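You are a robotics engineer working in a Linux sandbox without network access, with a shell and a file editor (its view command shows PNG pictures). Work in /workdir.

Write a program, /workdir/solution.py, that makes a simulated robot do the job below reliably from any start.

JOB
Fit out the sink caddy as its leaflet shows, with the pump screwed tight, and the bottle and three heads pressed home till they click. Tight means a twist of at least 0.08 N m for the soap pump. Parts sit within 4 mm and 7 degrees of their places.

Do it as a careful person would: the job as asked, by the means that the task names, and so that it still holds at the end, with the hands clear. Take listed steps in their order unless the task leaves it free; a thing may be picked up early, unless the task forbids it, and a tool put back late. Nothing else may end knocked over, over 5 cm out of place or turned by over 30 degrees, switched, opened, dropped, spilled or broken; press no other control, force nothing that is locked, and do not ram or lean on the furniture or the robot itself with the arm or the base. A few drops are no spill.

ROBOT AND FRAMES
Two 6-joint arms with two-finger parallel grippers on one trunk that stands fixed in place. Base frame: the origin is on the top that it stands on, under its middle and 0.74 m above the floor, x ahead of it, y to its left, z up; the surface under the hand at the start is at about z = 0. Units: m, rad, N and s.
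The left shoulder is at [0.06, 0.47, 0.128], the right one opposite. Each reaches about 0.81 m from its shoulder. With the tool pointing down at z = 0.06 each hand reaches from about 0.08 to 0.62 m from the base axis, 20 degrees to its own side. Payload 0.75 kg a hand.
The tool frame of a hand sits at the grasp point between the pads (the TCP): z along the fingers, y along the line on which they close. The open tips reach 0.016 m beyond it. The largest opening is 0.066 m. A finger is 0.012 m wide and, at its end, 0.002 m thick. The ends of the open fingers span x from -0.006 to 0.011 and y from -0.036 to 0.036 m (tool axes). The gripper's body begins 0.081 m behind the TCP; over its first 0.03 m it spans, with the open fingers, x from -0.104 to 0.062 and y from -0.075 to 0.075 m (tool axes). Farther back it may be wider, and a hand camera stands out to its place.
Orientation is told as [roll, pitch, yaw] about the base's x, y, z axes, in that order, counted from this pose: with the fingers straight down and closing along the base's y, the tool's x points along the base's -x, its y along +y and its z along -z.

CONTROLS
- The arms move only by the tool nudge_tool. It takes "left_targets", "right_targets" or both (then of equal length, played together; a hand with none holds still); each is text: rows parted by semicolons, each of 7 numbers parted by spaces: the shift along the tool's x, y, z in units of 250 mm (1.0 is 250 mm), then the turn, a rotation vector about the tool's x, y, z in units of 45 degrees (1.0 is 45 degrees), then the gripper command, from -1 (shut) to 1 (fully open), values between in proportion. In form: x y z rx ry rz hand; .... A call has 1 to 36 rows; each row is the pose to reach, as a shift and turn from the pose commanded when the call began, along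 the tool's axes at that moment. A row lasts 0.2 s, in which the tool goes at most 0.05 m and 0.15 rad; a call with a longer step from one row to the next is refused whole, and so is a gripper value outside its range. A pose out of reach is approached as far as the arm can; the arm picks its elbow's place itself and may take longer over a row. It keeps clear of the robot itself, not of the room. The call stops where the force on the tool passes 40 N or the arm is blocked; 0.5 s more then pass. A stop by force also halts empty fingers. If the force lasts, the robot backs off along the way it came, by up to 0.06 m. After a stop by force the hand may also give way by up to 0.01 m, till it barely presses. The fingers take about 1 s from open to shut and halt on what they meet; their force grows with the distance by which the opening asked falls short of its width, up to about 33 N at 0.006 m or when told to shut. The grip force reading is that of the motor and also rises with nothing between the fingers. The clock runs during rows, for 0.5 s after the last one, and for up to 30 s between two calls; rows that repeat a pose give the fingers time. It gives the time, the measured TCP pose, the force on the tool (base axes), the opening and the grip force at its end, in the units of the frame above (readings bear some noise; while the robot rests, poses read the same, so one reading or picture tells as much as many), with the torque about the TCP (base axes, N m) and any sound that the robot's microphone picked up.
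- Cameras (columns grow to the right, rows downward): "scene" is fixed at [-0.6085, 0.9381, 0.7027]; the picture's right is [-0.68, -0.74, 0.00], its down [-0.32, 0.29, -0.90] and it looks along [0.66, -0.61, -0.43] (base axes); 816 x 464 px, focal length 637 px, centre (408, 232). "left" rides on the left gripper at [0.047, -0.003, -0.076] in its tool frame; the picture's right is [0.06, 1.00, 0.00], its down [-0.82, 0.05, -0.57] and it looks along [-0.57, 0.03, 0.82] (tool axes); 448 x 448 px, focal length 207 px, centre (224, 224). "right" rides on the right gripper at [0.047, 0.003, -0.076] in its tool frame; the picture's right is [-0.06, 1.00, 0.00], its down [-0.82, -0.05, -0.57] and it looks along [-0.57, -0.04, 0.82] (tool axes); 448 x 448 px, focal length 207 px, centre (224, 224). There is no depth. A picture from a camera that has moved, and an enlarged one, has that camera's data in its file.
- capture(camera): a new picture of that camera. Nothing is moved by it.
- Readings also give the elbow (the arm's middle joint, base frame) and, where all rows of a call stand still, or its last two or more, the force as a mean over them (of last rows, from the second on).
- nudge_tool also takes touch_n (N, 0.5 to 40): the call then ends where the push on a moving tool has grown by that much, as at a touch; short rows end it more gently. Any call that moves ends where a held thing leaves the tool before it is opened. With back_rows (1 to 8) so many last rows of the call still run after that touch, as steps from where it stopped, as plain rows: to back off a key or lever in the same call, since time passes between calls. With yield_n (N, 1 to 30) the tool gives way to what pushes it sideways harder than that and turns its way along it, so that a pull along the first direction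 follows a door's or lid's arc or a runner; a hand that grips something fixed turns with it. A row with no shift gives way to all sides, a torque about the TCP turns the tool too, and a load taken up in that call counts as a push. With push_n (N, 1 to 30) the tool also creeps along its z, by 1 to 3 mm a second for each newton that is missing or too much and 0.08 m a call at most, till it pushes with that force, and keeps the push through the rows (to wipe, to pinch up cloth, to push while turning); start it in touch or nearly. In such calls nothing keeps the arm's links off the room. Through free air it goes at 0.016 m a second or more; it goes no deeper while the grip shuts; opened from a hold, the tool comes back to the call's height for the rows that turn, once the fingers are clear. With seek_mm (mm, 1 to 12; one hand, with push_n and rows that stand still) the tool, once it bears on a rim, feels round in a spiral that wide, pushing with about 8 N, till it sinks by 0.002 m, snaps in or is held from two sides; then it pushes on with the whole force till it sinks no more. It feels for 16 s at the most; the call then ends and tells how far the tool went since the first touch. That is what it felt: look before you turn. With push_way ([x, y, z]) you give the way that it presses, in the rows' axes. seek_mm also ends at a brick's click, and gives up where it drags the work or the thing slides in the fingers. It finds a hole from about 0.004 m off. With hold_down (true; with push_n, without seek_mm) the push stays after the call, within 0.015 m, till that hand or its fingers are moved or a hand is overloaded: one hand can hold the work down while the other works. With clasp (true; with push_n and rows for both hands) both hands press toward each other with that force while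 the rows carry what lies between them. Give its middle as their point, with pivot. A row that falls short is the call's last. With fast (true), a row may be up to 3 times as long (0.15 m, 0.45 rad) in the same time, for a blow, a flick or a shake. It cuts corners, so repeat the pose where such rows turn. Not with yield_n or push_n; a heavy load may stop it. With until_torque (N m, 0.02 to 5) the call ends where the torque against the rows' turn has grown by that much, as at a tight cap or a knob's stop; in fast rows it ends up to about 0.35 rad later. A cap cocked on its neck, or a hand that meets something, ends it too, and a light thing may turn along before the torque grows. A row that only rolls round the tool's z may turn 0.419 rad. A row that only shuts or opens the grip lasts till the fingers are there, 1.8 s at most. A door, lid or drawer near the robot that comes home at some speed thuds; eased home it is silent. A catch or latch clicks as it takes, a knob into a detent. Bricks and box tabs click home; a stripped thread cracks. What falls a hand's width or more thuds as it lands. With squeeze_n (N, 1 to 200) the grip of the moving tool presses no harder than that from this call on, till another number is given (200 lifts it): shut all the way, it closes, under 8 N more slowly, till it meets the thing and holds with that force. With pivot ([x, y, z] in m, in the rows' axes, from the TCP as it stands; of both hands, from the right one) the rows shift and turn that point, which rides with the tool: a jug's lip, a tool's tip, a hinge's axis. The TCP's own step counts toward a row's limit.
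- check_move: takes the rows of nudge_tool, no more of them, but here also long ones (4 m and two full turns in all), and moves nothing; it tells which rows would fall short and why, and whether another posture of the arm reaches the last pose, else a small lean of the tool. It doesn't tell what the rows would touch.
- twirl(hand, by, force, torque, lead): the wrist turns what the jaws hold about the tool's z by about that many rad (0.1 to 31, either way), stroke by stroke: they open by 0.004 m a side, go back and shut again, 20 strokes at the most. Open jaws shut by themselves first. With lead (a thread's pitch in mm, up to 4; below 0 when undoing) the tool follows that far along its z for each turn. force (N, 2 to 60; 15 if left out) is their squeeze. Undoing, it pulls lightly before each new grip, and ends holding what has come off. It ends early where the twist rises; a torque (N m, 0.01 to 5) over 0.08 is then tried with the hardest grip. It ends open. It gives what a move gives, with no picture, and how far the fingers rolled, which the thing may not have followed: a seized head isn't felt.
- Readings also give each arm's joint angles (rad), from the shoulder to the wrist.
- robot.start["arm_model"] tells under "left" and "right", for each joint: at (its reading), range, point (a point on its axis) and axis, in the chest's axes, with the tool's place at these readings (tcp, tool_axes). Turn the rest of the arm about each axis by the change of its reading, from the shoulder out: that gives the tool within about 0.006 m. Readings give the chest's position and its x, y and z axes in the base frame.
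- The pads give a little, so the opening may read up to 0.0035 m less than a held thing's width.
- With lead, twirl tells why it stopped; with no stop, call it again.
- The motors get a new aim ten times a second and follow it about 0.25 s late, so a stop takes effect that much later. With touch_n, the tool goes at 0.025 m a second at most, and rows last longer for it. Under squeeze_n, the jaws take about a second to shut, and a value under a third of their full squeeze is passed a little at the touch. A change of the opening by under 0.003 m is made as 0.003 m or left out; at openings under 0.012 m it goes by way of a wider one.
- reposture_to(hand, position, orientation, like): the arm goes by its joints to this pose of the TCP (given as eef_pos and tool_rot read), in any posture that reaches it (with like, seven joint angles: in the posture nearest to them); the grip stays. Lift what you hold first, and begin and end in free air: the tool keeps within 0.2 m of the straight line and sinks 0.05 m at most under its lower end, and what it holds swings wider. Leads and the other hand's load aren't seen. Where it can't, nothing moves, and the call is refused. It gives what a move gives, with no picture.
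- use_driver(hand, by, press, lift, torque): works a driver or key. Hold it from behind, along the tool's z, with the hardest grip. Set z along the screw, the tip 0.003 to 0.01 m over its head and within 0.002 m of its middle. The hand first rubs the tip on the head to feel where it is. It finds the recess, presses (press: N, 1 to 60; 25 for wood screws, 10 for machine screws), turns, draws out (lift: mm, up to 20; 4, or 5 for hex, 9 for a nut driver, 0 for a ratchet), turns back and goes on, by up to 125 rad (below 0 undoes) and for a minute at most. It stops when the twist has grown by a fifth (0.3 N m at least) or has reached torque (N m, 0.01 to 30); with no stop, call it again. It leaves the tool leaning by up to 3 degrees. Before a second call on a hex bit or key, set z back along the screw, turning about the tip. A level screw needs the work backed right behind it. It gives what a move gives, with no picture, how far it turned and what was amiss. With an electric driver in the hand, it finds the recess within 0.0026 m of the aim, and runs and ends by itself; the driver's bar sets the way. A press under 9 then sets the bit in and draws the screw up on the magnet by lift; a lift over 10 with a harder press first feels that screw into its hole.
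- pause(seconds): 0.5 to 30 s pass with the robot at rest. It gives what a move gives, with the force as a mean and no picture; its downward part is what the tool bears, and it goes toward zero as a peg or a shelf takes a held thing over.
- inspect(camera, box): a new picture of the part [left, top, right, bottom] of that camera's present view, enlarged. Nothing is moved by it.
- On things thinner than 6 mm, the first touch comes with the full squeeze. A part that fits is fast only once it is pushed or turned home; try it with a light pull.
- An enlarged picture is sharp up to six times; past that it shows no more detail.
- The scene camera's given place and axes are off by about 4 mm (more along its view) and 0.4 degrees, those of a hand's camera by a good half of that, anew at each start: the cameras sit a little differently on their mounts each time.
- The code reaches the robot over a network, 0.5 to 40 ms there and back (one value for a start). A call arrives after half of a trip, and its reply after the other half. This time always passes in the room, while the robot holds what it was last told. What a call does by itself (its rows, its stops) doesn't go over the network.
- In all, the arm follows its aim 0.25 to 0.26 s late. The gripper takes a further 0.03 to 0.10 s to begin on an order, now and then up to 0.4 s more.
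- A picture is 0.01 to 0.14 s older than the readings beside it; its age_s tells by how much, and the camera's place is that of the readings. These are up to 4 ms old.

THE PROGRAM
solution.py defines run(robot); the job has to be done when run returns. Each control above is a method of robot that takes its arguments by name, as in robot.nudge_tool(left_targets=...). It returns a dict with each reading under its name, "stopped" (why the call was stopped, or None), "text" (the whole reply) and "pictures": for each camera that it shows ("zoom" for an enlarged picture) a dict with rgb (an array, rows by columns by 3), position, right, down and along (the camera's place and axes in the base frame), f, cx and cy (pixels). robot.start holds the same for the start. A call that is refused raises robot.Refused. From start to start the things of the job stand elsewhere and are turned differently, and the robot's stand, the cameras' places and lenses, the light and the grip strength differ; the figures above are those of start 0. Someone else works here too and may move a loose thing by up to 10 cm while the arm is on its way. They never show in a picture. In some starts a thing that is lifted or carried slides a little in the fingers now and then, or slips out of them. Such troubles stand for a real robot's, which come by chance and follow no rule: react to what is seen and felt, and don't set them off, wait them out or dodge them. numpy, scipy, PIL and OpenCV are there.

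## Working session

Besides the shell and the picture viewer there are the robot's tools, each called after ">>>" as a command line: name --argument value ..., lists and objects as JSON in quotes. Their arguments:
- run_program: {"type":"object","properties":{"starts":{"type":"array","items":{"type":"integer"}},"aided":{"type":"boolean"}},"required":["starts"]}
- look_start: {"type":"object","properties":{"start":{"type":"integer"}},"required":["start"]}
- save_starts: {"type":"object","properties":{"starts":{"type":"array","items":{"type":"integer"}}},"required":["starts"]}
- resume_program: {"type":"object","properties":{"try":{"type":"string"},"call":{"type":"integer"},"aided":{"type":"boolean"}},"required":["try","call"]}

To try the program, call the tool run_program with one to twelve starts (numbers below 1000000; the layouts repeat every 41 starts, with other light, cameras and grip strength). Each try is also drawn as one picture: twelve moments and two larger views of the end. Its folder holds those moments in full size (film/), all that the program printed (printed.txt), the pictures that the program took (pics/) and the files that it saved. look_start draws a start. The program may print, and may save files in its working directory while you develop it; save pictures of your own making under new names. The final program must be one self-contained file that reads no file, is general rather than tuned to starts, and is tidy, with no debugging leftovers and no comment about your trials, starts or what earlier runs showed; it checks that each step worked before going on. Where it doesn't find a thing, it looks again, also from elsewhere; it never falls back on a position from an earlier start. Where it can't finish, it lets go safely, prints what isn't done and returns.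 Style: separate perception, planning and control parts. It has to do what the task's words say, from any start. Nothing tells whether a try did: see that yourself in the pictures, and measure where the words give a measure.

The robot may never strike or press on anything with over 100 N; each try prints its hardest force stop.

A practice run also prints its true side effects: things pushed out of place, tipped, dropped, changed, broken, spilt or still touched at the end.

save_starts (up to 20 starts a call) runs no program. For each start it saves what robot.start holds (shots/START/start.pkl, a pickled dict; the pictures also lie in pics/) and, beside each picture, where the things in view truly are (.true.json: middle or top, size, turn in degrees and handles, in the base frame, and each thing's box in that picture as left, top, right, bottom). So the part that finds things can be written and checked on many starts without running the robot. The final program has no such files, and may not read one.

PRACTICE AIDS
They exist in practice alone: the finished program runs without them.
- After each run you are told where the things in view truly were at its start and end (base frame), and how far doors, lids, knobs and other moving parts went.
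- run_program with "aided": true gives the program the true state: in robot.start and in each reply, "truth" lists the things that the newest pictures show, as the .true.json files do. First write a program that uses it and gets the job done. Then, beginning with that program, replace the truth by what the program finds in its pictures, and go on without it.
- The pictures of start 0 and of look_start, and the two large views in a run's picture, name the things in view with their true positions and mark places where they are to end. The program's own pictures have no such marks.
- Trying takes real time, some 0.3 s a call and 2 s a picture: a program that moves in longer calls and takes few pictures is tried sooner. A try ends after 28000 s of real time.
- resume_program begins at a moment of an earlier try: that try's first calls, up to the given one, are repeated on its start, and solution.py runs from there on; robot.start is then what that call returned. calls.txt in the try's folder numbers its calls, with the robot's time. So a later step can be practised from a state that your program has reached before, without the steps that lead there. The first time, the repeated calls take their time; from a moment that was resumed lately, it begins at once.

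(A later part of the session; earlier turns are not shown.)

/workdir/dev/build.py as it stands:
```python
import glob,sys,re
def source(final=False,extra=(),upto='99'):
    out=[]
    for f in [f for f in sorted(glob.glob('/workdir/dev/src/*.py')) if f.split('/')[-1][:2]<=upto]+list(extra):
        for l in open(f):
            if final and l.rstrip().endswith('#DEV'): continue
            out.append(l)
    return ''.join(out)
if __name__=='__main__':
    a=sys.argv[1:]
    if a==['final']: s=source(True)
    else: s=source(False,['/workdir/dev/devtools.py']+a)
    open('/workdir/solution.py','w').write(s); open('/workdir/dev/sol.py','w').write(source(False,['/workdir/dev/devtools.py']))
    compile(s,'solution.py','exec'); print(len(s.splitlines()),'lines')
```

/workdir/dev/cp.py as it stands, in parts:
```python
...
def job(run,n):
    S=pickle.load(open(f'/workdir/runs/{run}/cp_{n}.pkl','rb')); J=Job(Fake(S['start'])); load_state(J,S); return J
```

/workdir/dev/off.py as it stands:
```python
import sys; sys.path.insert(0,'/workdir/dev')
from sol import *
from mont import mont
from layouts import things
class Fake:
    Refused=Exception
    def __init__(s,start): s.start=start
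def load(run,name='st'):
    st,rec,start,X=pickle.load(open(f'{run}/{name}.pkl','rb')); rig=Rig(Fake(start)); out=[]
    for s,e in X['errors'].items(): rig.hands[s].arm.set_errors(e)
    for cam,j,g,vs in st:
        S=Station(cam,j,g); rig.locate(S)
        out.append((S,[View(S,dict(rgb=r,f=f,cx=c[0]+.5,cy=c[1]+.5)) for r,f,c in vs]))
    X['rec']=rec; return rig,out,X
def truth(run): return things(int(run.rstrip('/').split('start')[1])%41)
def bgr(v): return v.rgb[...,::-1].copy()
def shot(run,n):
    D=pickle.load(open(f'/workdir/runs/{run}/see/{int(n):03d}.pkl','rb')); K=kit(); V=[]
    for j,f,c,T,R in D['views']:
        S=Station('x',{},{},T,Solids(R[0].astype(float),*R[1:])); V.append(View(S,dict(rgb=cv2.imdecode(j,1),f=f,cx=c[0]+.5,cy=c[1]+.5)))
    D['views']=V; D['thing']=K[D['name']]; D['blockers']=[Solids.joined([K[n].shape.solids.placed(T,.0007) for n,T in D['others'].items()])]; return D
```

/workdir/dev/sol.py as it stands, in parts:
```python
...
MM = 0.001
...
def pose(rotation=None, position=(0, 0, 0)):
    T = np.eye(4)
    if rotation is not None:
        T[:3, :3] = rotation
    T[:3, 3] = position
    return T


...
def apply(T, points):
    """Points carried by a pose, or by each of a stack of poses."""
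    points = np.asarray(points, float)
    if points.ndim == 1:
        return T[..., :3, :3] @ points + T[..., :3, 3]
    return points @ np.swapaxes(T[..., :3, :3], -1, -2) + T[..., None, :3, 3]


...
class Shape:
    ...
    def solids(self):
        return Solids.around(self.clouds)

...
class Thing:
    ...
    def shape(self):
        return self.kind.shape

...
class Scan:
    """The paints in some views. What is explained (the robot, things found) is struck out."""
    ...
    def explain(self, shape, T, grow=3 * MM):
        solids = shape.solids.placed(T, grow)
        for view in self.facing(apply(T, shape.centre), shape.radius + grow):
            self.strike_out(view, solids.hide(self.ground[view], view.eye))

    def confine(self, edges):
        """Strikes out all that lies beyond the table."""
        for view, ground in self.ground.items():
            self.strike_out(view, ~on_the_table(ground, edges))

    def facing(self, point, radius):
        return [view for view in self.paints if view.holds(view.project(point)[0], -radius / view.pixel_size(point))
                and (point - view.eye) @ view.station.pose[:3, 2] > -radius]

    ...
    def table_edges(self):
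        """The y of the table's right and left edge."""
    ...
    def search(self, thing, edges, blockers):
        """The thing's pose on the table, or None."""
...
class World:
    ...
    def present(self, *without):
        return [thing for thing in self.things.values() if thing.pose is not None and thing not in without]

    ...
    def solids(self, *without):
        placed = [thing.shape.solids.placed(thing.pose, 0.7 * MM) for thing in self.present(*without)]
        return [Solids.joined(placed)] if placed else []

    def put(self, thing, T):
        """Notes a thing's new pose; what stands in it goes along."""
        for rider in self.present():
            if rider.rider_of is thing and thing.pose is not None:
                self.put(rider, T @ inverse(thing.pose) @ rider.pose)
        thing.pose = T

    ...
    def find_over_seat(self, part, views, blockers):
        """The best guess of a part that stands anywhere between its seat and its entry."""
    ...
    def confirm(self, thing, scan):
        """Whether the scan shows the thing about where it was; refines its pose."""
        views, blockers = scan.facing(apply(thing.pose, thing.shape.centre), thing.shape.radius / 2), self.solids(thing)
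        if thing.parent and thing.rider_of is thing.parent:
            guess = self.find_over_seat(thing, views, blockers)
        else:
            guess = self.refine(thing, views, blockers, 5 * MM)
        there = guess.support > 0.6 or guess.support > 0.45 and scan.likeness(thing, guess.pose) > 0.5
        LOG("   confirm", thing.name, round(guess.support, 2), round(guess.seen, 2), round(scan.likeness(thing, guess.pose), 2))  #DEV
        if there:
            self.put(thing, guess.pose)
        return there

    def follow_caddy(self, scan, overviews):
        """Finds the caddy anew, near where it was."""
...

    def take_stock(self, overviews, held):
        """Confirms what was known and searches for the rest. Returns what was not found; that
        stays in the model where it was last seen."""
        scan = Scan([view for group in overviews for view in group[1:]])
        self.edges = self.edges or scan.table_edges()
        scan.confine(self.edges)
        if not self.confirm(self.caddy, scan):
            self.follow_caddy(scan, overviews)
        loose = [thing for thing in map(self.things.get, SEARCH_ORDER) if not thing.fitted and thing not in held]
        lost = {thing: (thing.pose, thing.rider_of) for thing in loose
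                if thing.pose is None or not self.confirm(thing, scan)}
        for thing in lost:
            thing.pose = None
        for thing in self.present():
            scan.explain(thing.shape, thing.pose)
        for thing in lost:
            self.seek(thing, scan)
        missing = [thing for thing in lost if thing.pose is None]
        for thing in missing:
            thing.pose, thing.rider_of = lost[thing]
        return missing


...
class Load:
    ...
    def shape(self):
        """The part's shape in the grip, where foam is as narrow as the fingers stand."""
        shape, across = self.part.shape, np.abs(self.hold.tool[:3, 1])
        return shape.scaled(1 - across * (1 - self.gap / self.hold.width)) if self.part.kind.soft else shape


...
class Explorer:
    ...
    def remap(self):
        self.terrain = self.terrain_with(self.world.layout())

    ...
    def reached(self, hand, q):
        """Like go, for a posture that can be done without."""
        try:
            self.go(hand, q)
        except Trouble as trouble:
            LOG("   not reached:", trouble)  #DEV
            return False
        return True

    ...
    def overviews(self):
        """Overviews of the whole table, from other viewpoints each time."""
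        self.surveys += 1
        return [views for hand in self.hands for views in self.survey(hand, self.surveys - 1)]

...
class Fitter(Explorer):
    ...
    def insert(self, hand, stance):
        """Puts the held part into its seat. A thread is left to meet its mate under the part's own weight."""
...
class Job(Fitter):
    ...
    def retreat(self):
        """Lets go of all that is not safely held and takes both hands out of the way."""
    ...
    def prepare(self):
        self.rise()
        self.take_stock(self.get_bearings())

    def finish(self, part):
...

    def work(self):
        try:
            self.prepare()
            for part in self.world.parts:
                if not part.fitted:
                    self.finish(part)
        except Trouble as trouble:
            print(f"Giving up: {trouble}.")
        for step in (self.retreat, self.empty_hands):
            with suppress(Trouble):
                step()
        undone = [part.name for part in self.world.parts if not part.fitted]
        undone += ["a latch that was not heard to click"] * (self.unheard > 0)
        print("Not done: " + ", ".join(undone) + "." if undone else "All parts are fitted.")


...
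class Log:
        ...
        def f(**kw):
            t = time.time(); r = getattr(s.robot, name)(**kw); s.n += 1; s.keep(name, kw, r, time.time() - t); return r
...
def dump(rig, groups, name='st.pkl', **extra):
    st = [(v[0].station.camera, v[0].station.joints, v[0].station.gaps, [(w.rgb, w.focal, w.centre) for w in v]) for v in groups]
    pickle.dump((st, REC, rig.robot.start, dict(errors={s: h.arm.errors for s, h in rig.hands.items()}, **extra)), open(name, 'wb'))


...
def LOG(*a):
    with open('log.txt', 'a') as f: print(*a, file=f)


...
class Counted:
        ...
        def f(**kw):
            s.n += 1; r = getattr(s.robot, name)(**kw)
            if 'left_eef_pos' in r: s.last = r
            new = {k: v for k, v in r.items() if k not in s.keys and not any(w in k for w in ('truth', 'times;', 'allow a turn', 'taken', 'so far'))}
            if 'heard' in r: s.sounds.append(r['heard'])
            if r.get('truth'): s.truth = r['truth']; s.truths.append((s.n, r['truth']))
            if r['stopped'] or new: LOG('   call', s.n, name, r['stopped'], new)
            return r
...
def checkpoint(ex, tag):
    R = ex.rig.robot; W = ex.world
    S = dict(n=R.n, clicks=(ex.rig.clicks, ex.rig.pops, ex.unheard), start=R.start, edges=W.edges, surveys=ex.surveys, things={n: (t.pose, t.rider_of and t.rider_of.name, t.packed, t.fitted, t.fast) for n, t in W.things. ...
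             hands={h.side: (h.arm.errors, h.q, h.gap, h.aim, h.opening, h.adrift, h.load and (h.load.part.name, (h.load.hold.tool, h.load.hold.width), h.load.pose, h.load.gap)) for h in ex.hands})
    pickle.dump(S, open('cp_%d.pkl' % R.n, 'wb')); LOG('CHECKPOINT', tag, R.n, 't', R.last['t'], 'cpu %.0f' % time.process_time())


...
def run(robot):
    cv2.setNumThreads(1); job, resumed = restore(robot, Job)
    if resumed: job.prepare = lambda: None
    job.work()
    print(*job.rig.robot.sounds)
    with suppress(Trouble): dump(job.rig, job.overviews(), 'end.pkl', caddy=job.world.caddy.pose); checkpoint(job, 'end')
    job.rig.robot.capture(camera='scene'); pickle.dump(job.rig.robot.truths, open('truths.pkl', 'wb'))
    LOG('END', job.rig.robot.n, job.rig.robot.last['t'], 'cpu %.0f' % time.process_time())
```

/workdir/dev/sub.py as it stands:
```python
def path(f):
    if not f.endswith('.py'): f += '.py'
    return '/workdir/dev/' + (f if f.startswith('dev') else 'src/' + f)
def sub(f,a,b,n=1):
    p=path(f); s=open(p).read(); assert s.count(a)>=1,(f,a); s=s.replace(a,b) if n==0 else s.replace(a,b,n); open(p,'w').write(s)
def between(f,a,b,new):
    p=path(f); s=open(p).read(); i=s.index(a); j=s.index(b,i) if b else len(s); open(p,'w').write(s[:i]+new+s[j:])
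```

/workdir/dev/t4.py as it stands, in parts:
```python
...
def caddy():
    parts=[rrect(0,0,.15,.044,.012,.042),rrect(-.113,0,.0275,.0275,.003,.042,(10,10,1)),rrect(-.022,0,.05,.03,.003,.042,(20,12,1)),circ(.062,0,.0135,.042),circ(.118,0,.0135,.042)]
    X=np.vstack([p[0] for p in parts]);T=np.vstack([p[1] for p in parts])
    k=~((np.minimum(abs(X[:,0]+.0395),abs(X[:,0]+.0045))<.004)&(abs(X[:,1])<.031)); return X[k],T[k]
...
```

```bash
cd /workdir && cat dev/t39.py dev/cp.py dev/sub.py && cat dev/src/40_detection*
```

```text
from cp import *
sol.LOG=lambda *a: None
for run in sorted(glob.glob('/workdir/runs/%03d_*'%int(sys.argv[1]))):
    n=max(int(f.split('_')[-1][:-4]) for f in glob.glob(run+'/cp_*.pkl')); J=job(run.split('/')[-1],n); W=J.world
    rig,out,X=load(run,'end'); scan=Scan([v for s,g in out for v in g[1:]]); W.confirm(W.caddy,scan); txt=[]
    for p in W.parts:
        if not p.fitted: continue
        V=scan.facing(apply(p.pose,p.shape.centre),p.shape.radius/2); g=W.find_over_seat(p,V,W.solids(p)); old=p.pose; p.pose=g.pose; m=W.misfit(p); ok=W.sits_right(p); p.pose=old
        txt.append('%s %.2f/%.2f %.0f %.0f %.0f%s'%(p.name[:2]+p.name.split()[-1][:2],g.support,scan.likeness(p,g.pose),m[0]*1e3,m[1]*1e3,np.degrees(m[2]),'' if ok else ' BAD'))
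    print(run[-7:],' | '.join(txt))
from off import *
import sol
sol.LOG=lambda *a: print(*a)
def job(run,n):
    S=pickle.load(open(f'/workdir/runs/{run}/cp_{n}.pkl','rb')); J=Job(Fake(S['start'])); load_state(J,S); return J
def path(f):
    if not f.endswith('.py'): f += '.py'
    return '/workdir/dev/' + (f if f.startswith('dev') else 'src/' + f)
def sub(f,a,b,n=1):
    p=path(f); s=open(p).read(); assert s.count(a)>=1,(f,a); s=s.replace(a,b) if n==0 else s.replace(a,b,n); open(p,'w').write(s)
def between(f,a,b,new):
    p=path(f); s=open(p).read(); i=s.index(a); j=s.index(b,i) if b else len(s); open(p,'w').write(s[:i]+new+s[j:])


# ======================================================================================
# Perception: finding things by their colours and silhouettes
# ======================================================================================

# Each paint is a line in the space of log(R/G), log(B/G) and log(G), counted from the table's colour.
PAINTS = {"table": ((0, 0, -0.5), (0, 0, 0.4)), "white": ((0.12, 0.1, -0.45), (0.12, 0.1, 0.7)),
          "black": ((0.08, 0.07, -2.5), (0.08, 0.07, -0.85)), "tan": ((0.27, -0.13, -1), (0.24, -0.08, 0.1)),
          "yellow": ((0.2, -0.35, 0.1), (0.38, -1.3, -0.3)), "orange": ((0.48, -0.4, -0.3), (0.7, -1.3, -0.4)),
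          "red": ((0.5, 0.08, -0.4), (1.4, 0.08, -1.1)), "pink": ((0.48, 0.28, -0.4), (1.5, 0.92, -1.3)),
          "blue": ((0, 0.38, -0.55), (-0.25, 0.7, -1.1)), "sky": ((0.02, 0.2, 0.1), (-0.3, 0.4, -0.8))}
TABLE, EXPLAINED = 0, len(PAINTS)


def paint_map(view):
    """For each 2 x 2 pixels of the picture the number of the nearest paint."""
    small = cv2.resize(view.rgb.astype(np.float32), None, fx=0.5, fy=0.5, interpolation=cv2.INTER_AREA)
    red, green, blue = np.moveaxis(np.log(cv2.GaussianBlur(small, (0, 0), 0.5) + 8), -1, 0)
    colour = np.dstack([red - green, blue - green, green])
    table = (2 * green - red - blue > 0.15) & (np.abs(red - blue) < 0.3) & (green > 4)
    colour -= np.median(colour[table], 0) if table.mean() > 0.04 else np.float32([-0.16, -0.08, 4.95])
    scale = np.float32([1, 1, 0.15])
    gaps = []
    for first, last in np.float32(list(PAINTS.values())) * scale:
        offset, run = colour * scale - first, last - first
        gaps.append(length(offset - np.clip(offset @ run / (run @ run), 0, 1)[..., None] * run))
    return np.argmin(gaps, 0).astype(np.uint8)


@lru_cache(None)
def painted_skin(shape, paints):
    """Points on a shape, their normals, and what each paint seen there says for it (-1 to 1)."""
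    points, normals = shape.skin(shape.radius / (7 if len(shape.pieces) < 3 else 13))
    merits = np.full((len(shape.pieces), len(PAINTS) + 1), -0.5)
    merits[:, TABLE], merits[:, EXPLAINED] = -1, 0
    for merit, names in zip(merits, itertools.cycle(paints)):
        for rank, name in enumerate(names.split()):
            merit[list(PAINTS).index(name)] = 0.5 if rank else 1
    return points - 1.5 * MM * normals, normals, merits[shape.solids.distance(points).argmin(1)]


class Scan:
    """The paints in some views. What is explained (the robot, things found) is struck out."""

    def __init__(self, views):
        self.paints = {view: paint_map(view) for view in views}
        self.ground = {}
        for view, paints in self.paints.items():
            rows, columns = np.indices(np.array(paints.shape) // 2).reshape(2, -1)
            rays = view.rays(4 * np.c_[columns, rows] + 1.5)
            self.ground[view] = view.eye + rays * view.eye[2] / np.maximum(-rays[:, 2:], 0.02)
            self.strike_out(view, view.station.robot.hide(self.ground[view], view.eye))

    def strike_out(self, view, covered):
        covered = cv2.dilate(covered.reshape(len(self.paints[view]) // 2, -1).astype(np.uint8), np.ones((2, 2)))
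        self.paints[view][np.kron(covered, np.ones((2, 2), np.uint8)) > 0] = EXPLAINED

    def explain(self, shape, T, grow=3 * MM):
        solids = shape.solids.placed(T, grow)
        for view in self.facing(apply(T, shape.centre), shape.radius + grow):
            self.strike_out(view, solids.hide(self.ground[view], view.eye))

    def confine(self, edges):
        """Strikes out all that lies beyond the table."""
        for view, ground in self.ground.items():
            self.strike_out(view, ~on_the_table(ground, edges))

    def facing(self, point, radius):
        return [view for view in self.paints if view.holds(view.project(point)[0], -radius / view.pixel_size(point))
                and (point - view.eye) @ view.station.pose[:3, 2] > -radius]

    def at(self, view, pixels, image=None, outside=EXPLAINED):
        image = self.paints[view] if image is None else image
        cells = (np.clip(pixels, 0, view.size - 1) / 2).astype(int)
        return np.where(view.holds(pixels, 0), image[cells[..., 1], cells[..., 0]], outside)

    def table_edges(self):
        """The y of the table's right and left edge."""
        x, y = np.arange(0.17, 0.45, 0.01), np.arange(-0.85, 0.85, 0.005)
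        points = np.stack(np.broadcast_arrays(x[:, None], y, 0.0), -1)
        paints = np.concatenate([self.at(view, view.project(points)[0]) for view in self.paints])
        table = np.sum(paints == TABLE, 0) > 0.4 * np.sum(paints != EXPLAINED, 0) + 3
        table = np.convolve(table, np.ones(5), "same") > 2.5
        return min(y[table].min(initial=0), NARROWEST[0]), max(y[table].max(initial=0), NARROWEST[1])

    def score(self, thing, poses):
        """How much of the pictures speaks for the thing at each of the poses, and how much speaks at all."""
        points, normals, merits = painted_skin(thing.shape, thing.paints)
        placed = apply(poses, points)
        normals = normals @ np.swapaxes(poses[:, :3, :3], 1, 2)
        total, weight = np.zeros((2, len(poses)))
        for view in self.facing(placed[0].mean(0), thing.shape.radius):
            paints = self.at(view, view.project(placed)[0])
            sight = view.eye - placed
            share = np.maximum(np.sum(sight * normals, -1), 0) / np.maximum(length(sight), 0.05) ** 3
            total += np.sum(share * merits[np.arange(len(points)), paints], 1)
            weight += np.sum(share * np.where(paints == EXPLAINED, 0.1 * view.holds(view.project(placed)[0]), 1), 1)
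        return total, weight + 1e-9

    def likeness(self, thing, T):
        return np.divide(*self.score(thing, T[None]))[0]

    def seeds(self, thing, piece, height, edges):
        """Places on the table where most views show the main paint of a piece at this height."""
        x, y = np.arange(-0.06, 0.72, 5 * MM), np.arange(*edges, 5 * MM)
        points = np.stack(np.broadcast_arrays(x[:, None], y, height), -1)
        paint = list(PAINTS).index(thing.paints[piece % len(thing.paints)].split()[0])
        paints = np.array([self.at(view, view.project(points)[0]) for view in self.paints])
        votes = np.float32(np.sum(paints == paint, 0) / (np.sum(paints != EXPLAINED, 0) + 1.0))
        size = thing.shape.solids.radii[piece] / (5 * MM)
        votes = cv2.GaussianBlur(votes, (0, 0), 0.3 * size)
        peaks = np.argwhere((votes == cv2.dilate(votes, np.ones((9, 9)))) & (votes > max(0.05, 0.45 * votes.max())))
        return [points[i, j] for i, j in sorted(peaks, key=lambda peak: -votes[tuple(peak)])[:3]]

    def climb(self, thing, heart, poses):
        """Moves each of the poses to where it scores best; returns the best few with their scores."""
        step = thing.shape.radius / 4
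        for keep in (99, 16, 10, 6, 6, 6, 6):
            moves = [shift(*step * way) for way in np.array([(0, 0), (1, 0), (-1, 0), (0, 1), (0, -1)])]
            tries = np.array(moves)[:, None] @ poses
            if keep <= 10:
                turn = [0, 0, 0, 0, 0, 1.2 * step / thing.shape.radius]
                turned = [[nudged(T @ shift(*heart), way * np.array(turn)) @ shift(*-heart) for T in poses] for way in (1, -1)]
                tries = np.concatenate([tries, turned])
            scores = self.score(thing, tries.reshape(-1, 4, 4))[0].reshape(len(tries), -1)
            order = np.argsort(-scores.max(0))[:keep]
            poses, scores = tries[scores.argmax(0)[order], order], scores.max(0)[order]
            step *= 0.7
        return poses, scores

    def search(self, thing, edges, blockers):
        """The thing's pose on the table, or None."""
        shape, found = thing.shape, []
        piece = int(np.argmax([np.ptp(cloud, axis=0).prod() for cloud in shape.clouds]))
        heart = shape.solids.centres[piece]
        for rest in thing.kind.rests:
            centred = shift(*-apply(rest, heart)[:2]) @ rest
            turned = spin(2, np.arange(0, 360 / thing.kind.repeats(rest), 15) * DEG) @ centred
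            for seed in self.seeds(thing, piece, apply(rest, heart)[2], edges):
                poses, scores = self.climb(thing, heart, shift(*seed[:2]) @ turned)
                found.append((scores[0], poses[0]))
        found.sort(key=lambda entry: -entry[0])
        starts = [T for score, T in found[:3] if score > 0.4 * found[0][0]]
        starts += [end_for_end(shape, T) for T in starts if thing.kind.repeats(T) == 1]
        rated = [self.rate(thing, T, blockers, found[0][0]) for T in starts]
        merit, T = max(rated, key=lambda entry: entry[0], default=(0, None))
        return T if merit else None

    def rate(self, thing, T, blockers, top):
        """Fits a thing near T. Returns how well it fits there (0 if it won't do) and its pose. top is
        the best score of any pose."""
        shape, views = thing.shape, self.facing(apply(T, thing.shape.centre), 0)
        guess = refit(shape, T, views, blockers, 0.15 * shape.radius)
        (score,), (weight,) = self.score(thing, guess.pose[None])
        likeness, centre = score / weight, apply(guess.pose, shape.centre)[None]
        LOG("      candidate", thing.name, centre * 1e3, round(np.degrees(np.arctan2(guess.pose[1, 0], guess.pose[0, 0]))), round(likeness, 2), round(guess.support, 2)) if likeness > 0.25 and guess.support > 0.4 else 0  #DEV
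        if likeness < 0.25 or guess.support < 0.4 or any(solids.distance(centre).min() < 0.5 * MM for solids in blockers):
            return 0, T
        telltale = refit(thing.kind.telltale, guess.pose, views, blockers, 1 * MM).support if thing.kind.telltale else 0
        return likeness + guess.support + score / top + telltale, guess.pose


def on_the_table(points, edges):
    x, y = points[..., 0], points[..., 1]
    return (x > -0.055) & (x < 0.76) & (y > edges[0] + 8 * MM) & (y < edges[1] - 8 * MM)


def end_for_end(shape, T):
    middle = apply(T, shape.centre)
    return shift(*middle) @ spin(2, np.pi) @ shift(*-middle) @ T


def refit(shape, T, views, blockers, reach, loose=None):
    """Fits a shape that rests on the table within reach of T."""
    guess = Guess(shape, T, on_table(reach, reach / shape.radius))
    fit([guess], views, narrowing(reach), blockers, loose)
    return guess


def narrowing(reach):
    return np.geomspace(max(reach, 2.5 * MM), 1.5 * MM, 3 + (reach > 5 * MM))
```

```bash
cd /workdir && cat > /tmp/e.py <<'E'
import sys; sys.path.insert(0,'dev')
from sub import *
sub('45_world','''    def take_stock(self, overviews, held):
        """Confirms what was known and searches for the rest. Returns what was not found; that
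        stays in the model where it was last seen."""
        scan = Scan([view for group in overviews for view in group[1:]])
        self.edges = self.edges or scan.table_edges()
        scan.confine(self.edges)
        if not self.confirm(self.caddy, scan):
            self.follow_caddy(scan, overviews)
        loose =''','''    def scan_of(self, overviews):
        """The scan of these overviews, in which the caddy has been found."""
        scan = Scan([view for group in overviews for view in group[1:]])
        self.edges = self.edges or scan.table_edges()
        scan.confine(self.edges)
        if not self.confirm(self.caddy, scan):
            self.follow_caddy(scan, overviews)
        return scan

    def review(self, overviews):
        """Counts those parts as not fitted that now stand high in their seats or lie on the table."""
        scan = self.scan_of(overviews)
        for thing in self.present():
            scan.explain(thing.shape, thing.pose)
        for part in self.parts:
            guess = self.find_over_seat(part, scan.showing(part), self.solids(part))
            T = guess.pose if guess.support > 0.6 else scan.search(part, self.edges, self.solids())
            LOG("   review", part.name, round(guess.support, 2), None if T is None else (T - part.pose)[:3, 3] * 1e3)  #DEV
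            if T is not None and (guess.support <= 0.6 or T[2, 3] > part.pose[2, 3] + 4 * MM):
                self.put(part, T)
                part.rider_of = part.parent if guess.support > 0.6 else None
                part.fitted = part.fast = False

    def take_stock(self, overviews, held):
        """Confirms what was known and searches for the rest. Returns what was not found; that
        stays in the model where it was last seen."""
        scan = self.scan_of(overviews)
        loose =''')
sub('45_world','views, blockers = scan.facing(apply(thing.pose, thing.shape.centre), thing.shape.radius / 2), self.solids(thing)','views, blockers = scan.showing(thing), self.solids(thing)')
sub('40_detection','''    def at(self, view''','''    def showing(self, thing):
        return self.facing(apply(thing.pose, thing.shape.centre), thing.shape.radius / 2)

    def at(self, view''')
between('90_job','    def work(self):','        except Trouble as trouble:\n            print(f"Giving up','''    def undone(self):
        return [part for part in self.world.parts if not part.fitted]

    def work(self):
        try:
            self.prepare()
            for _ in range(3):
                if self.undone():
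                    for part in self.undone():
                        self.finish(part)
                    self.retreat()
                    self.world.review(self.overviews())
                    self.remap()
''')
sub('90_job','undone = [part.name for part in self.world.parts if not part.fitted]','undone = [part.name for part in self.undone()]')
sub('devtools','''    with suppress(Trouble): dump(job.rig, job.overviews(), 'end.pkl', caddy=job.world.caddy.pose); checkpoint(job, 'end')
''','''    checkpoint(job, 'end')
''')
E
python3 /tmp/e.py && python3 dev/build.py && cat > dev/t39.py <<'E'
from cp import *
import time
for run in sorted(glob.glob('/workdir/runs/%03d_*'%int(sys.argv[1]))):
    n=max(int(f.split('_')[-1][:-4]) for f in glob.glob(run+'/cp_*.pkl')); J=job(run.split('/')[-1],n); W=J.world
    if J.undone(): continue
    txt=[]; sol.LOG=lambda *a: txt.append('%s %.2f %s'%(a[1][:2]+a[1].split()[-1][:2],a[2],None if a[3] is None else a[3].round().astype(int))) if 'review' in a[0] else 0
    rig,out,X=load(run,'end'); t=time.time(); W.review([g for s,g in out])
    print(run[-7:],round(time.time()-t),[p.name for p in J.undone()],' | '.join(txt))
E
cd dev && python3 t39.py 60
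```

```text
2879 lines
start10 4 [] fidi 0.83 [-2  1  0] | sedi 0.70 [ -1  -1 -11] | bobo 0.99 [-1  1  0] | pupu 0.92 [-1 -3  2] | puhe 0.80 [0 1 1] | diha 0.80 [ 0 -1  0] | cuha 0.98 [ 0 -1 -1] | dihe 0.68 [1 1 0] | cuhe 0.96 [0 0 0] | blpa 0.71 [0 1 0] | yepa 0.87 [-3  1  1] | repa 0.88 [1 0 0]
start11 2 [] fidi 0.67 [ 0  0 -1] | sedi 0.79 [-1  0 -1] | bobo 0.91 [ 0 -1  0] | pupu 0.90 [-1 -1 -3] | puhe 0.88 [ 0  1 -3] | diha 1.00 [ 0  0 -1] | cuha 0.14 None | dihe 0.77 [ 0  1 -2] | cuhe 0.94 [0 1 0] | blpa 0.76 [-1  0 -4] | yepa 0.98 [-1 -1  0] | repa 0.85 [ 0  0 -3]
start13 2 [] fidi 0.91 [-1  0 -1] | sedi 0.86 [ 0 -1 -4] | bobo 0.97 [-1 -1  0] | pupu 0.96 [ 0 -1 -2] | puhe 0.93 [ 1  0 -2] | diha 0.73 [ 0  0 -1] | cuha 0.97 [ 1 -1  0] | dihe 0.73 [0 0 0] | cuhe 0.94 [ 0 -1 -1] | blpa 0.86 [-1 -3 -1] | yepa 0.93 [-1 -1  0] | repa 0.82 [-1 -1  0]
start14 2 [] fidi 0.95 [-1 -1 -1] | sedi 0.85 [0 0 0] | bobo 0.94 [ 1  2 -1] | pupu 0.95 [1 0 1] | puhe 0.98 [ 0 -1  1] | diha 0.97 [ 0  0 -1] | cuha 1.00 [ 0 -1  0] | dihe 0.72 [1 0 1] | cuhe 0.94 [0 0 1] | blpa 0.85 [-2 -2 -1] | yepa 0.99 [-1 -2  0] | repa 0.90 [-1 -1 -4]
start15 2 [] fidi 0.90 [ 0  1 -1] | sedi 0.91 [ 0  0 -1] | bobo 0.97 [0 1 1] | pupu 0.98 [-1 -1  1] | puhe 0.94 [0 0 0] | diha 0.95 [-1  0 -1] | cuha 0.96 [0 0 0] | dihe 0.78 [0 0 0] | cuhe 0.94 [0 0 1] | blpa 0.85 [ 1  1 -1] | yepa 0.98 [0 3 0] | repa 0.89 [-1  1 -1]
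start16 3 [] fidi 0.25 None | sedi 0.00 None | bobo 0.97 [-4  2 -1] | pupu 0.90 [-3 -3 -1] | puhe 0.94 [0 0 0] | diha 0.00 None | cuha 0.00 None | dihe 0.00 None | cuhe 0.00 None | blpa 0.87 [0 0 1] | yepa 0.00 None | repa 0.00 None
start17 1 [] fidi 0.98 [0 0 0] | sedi 0.96 [1 0 0] | bobo 0.99 [0 2 0] | pupu 0.97 [1 1 1] | puhe 0.83 [0 0 0] | diha 0.96 [0 0 0] | cuha 1.00 [0 0 0] | dihe 0.78 [0 0 1] | cuhe 0.97 [-1 -1  0] | blpa 0.86 [ 0 -1  1] | yepa 0.99 [1 0 0] | repa 0.89 [-1 -1  0]
_start8 1 [] fidi 0.96 [0 0 0] | sedi 1.00 [0 0 0] | bobo 0.96 [0 1 0] | pupu 0.99 [ 0 -1 -3] | puhe 0.94 [ 0  1 -1] | diha 1.00 [0 0 0] | cuha 0.96 [0 0 0] | dihe 0.73 [-1  0  1] | cuhe 0.96 [0 0 0] | blpa 0.88 [-2  0 -1] | yepa 1.00 [-1  1  0] | repa 0.85 [-1  0  0]
_start9 2 [] fidi 0.89 [1 0 0] | sedi 0.99 [ 0  0 -1] | bobo 0.98 [ 4  0 -1] | pupu 0.90 [ 1 -1 -3] | puhe 0.92 [-2  3 -3] | diha 1.00 [0 0 1] | cuha 0.96 [0 0 0] | dihe 0.75 [ 0  0 -1] | cuhe 0.93 [0 0 0] | blpa 0.85 [-2  4 -2] | yepa 0.93 [0 0 0] | repa 0.91 [ 0  0 -2]
```

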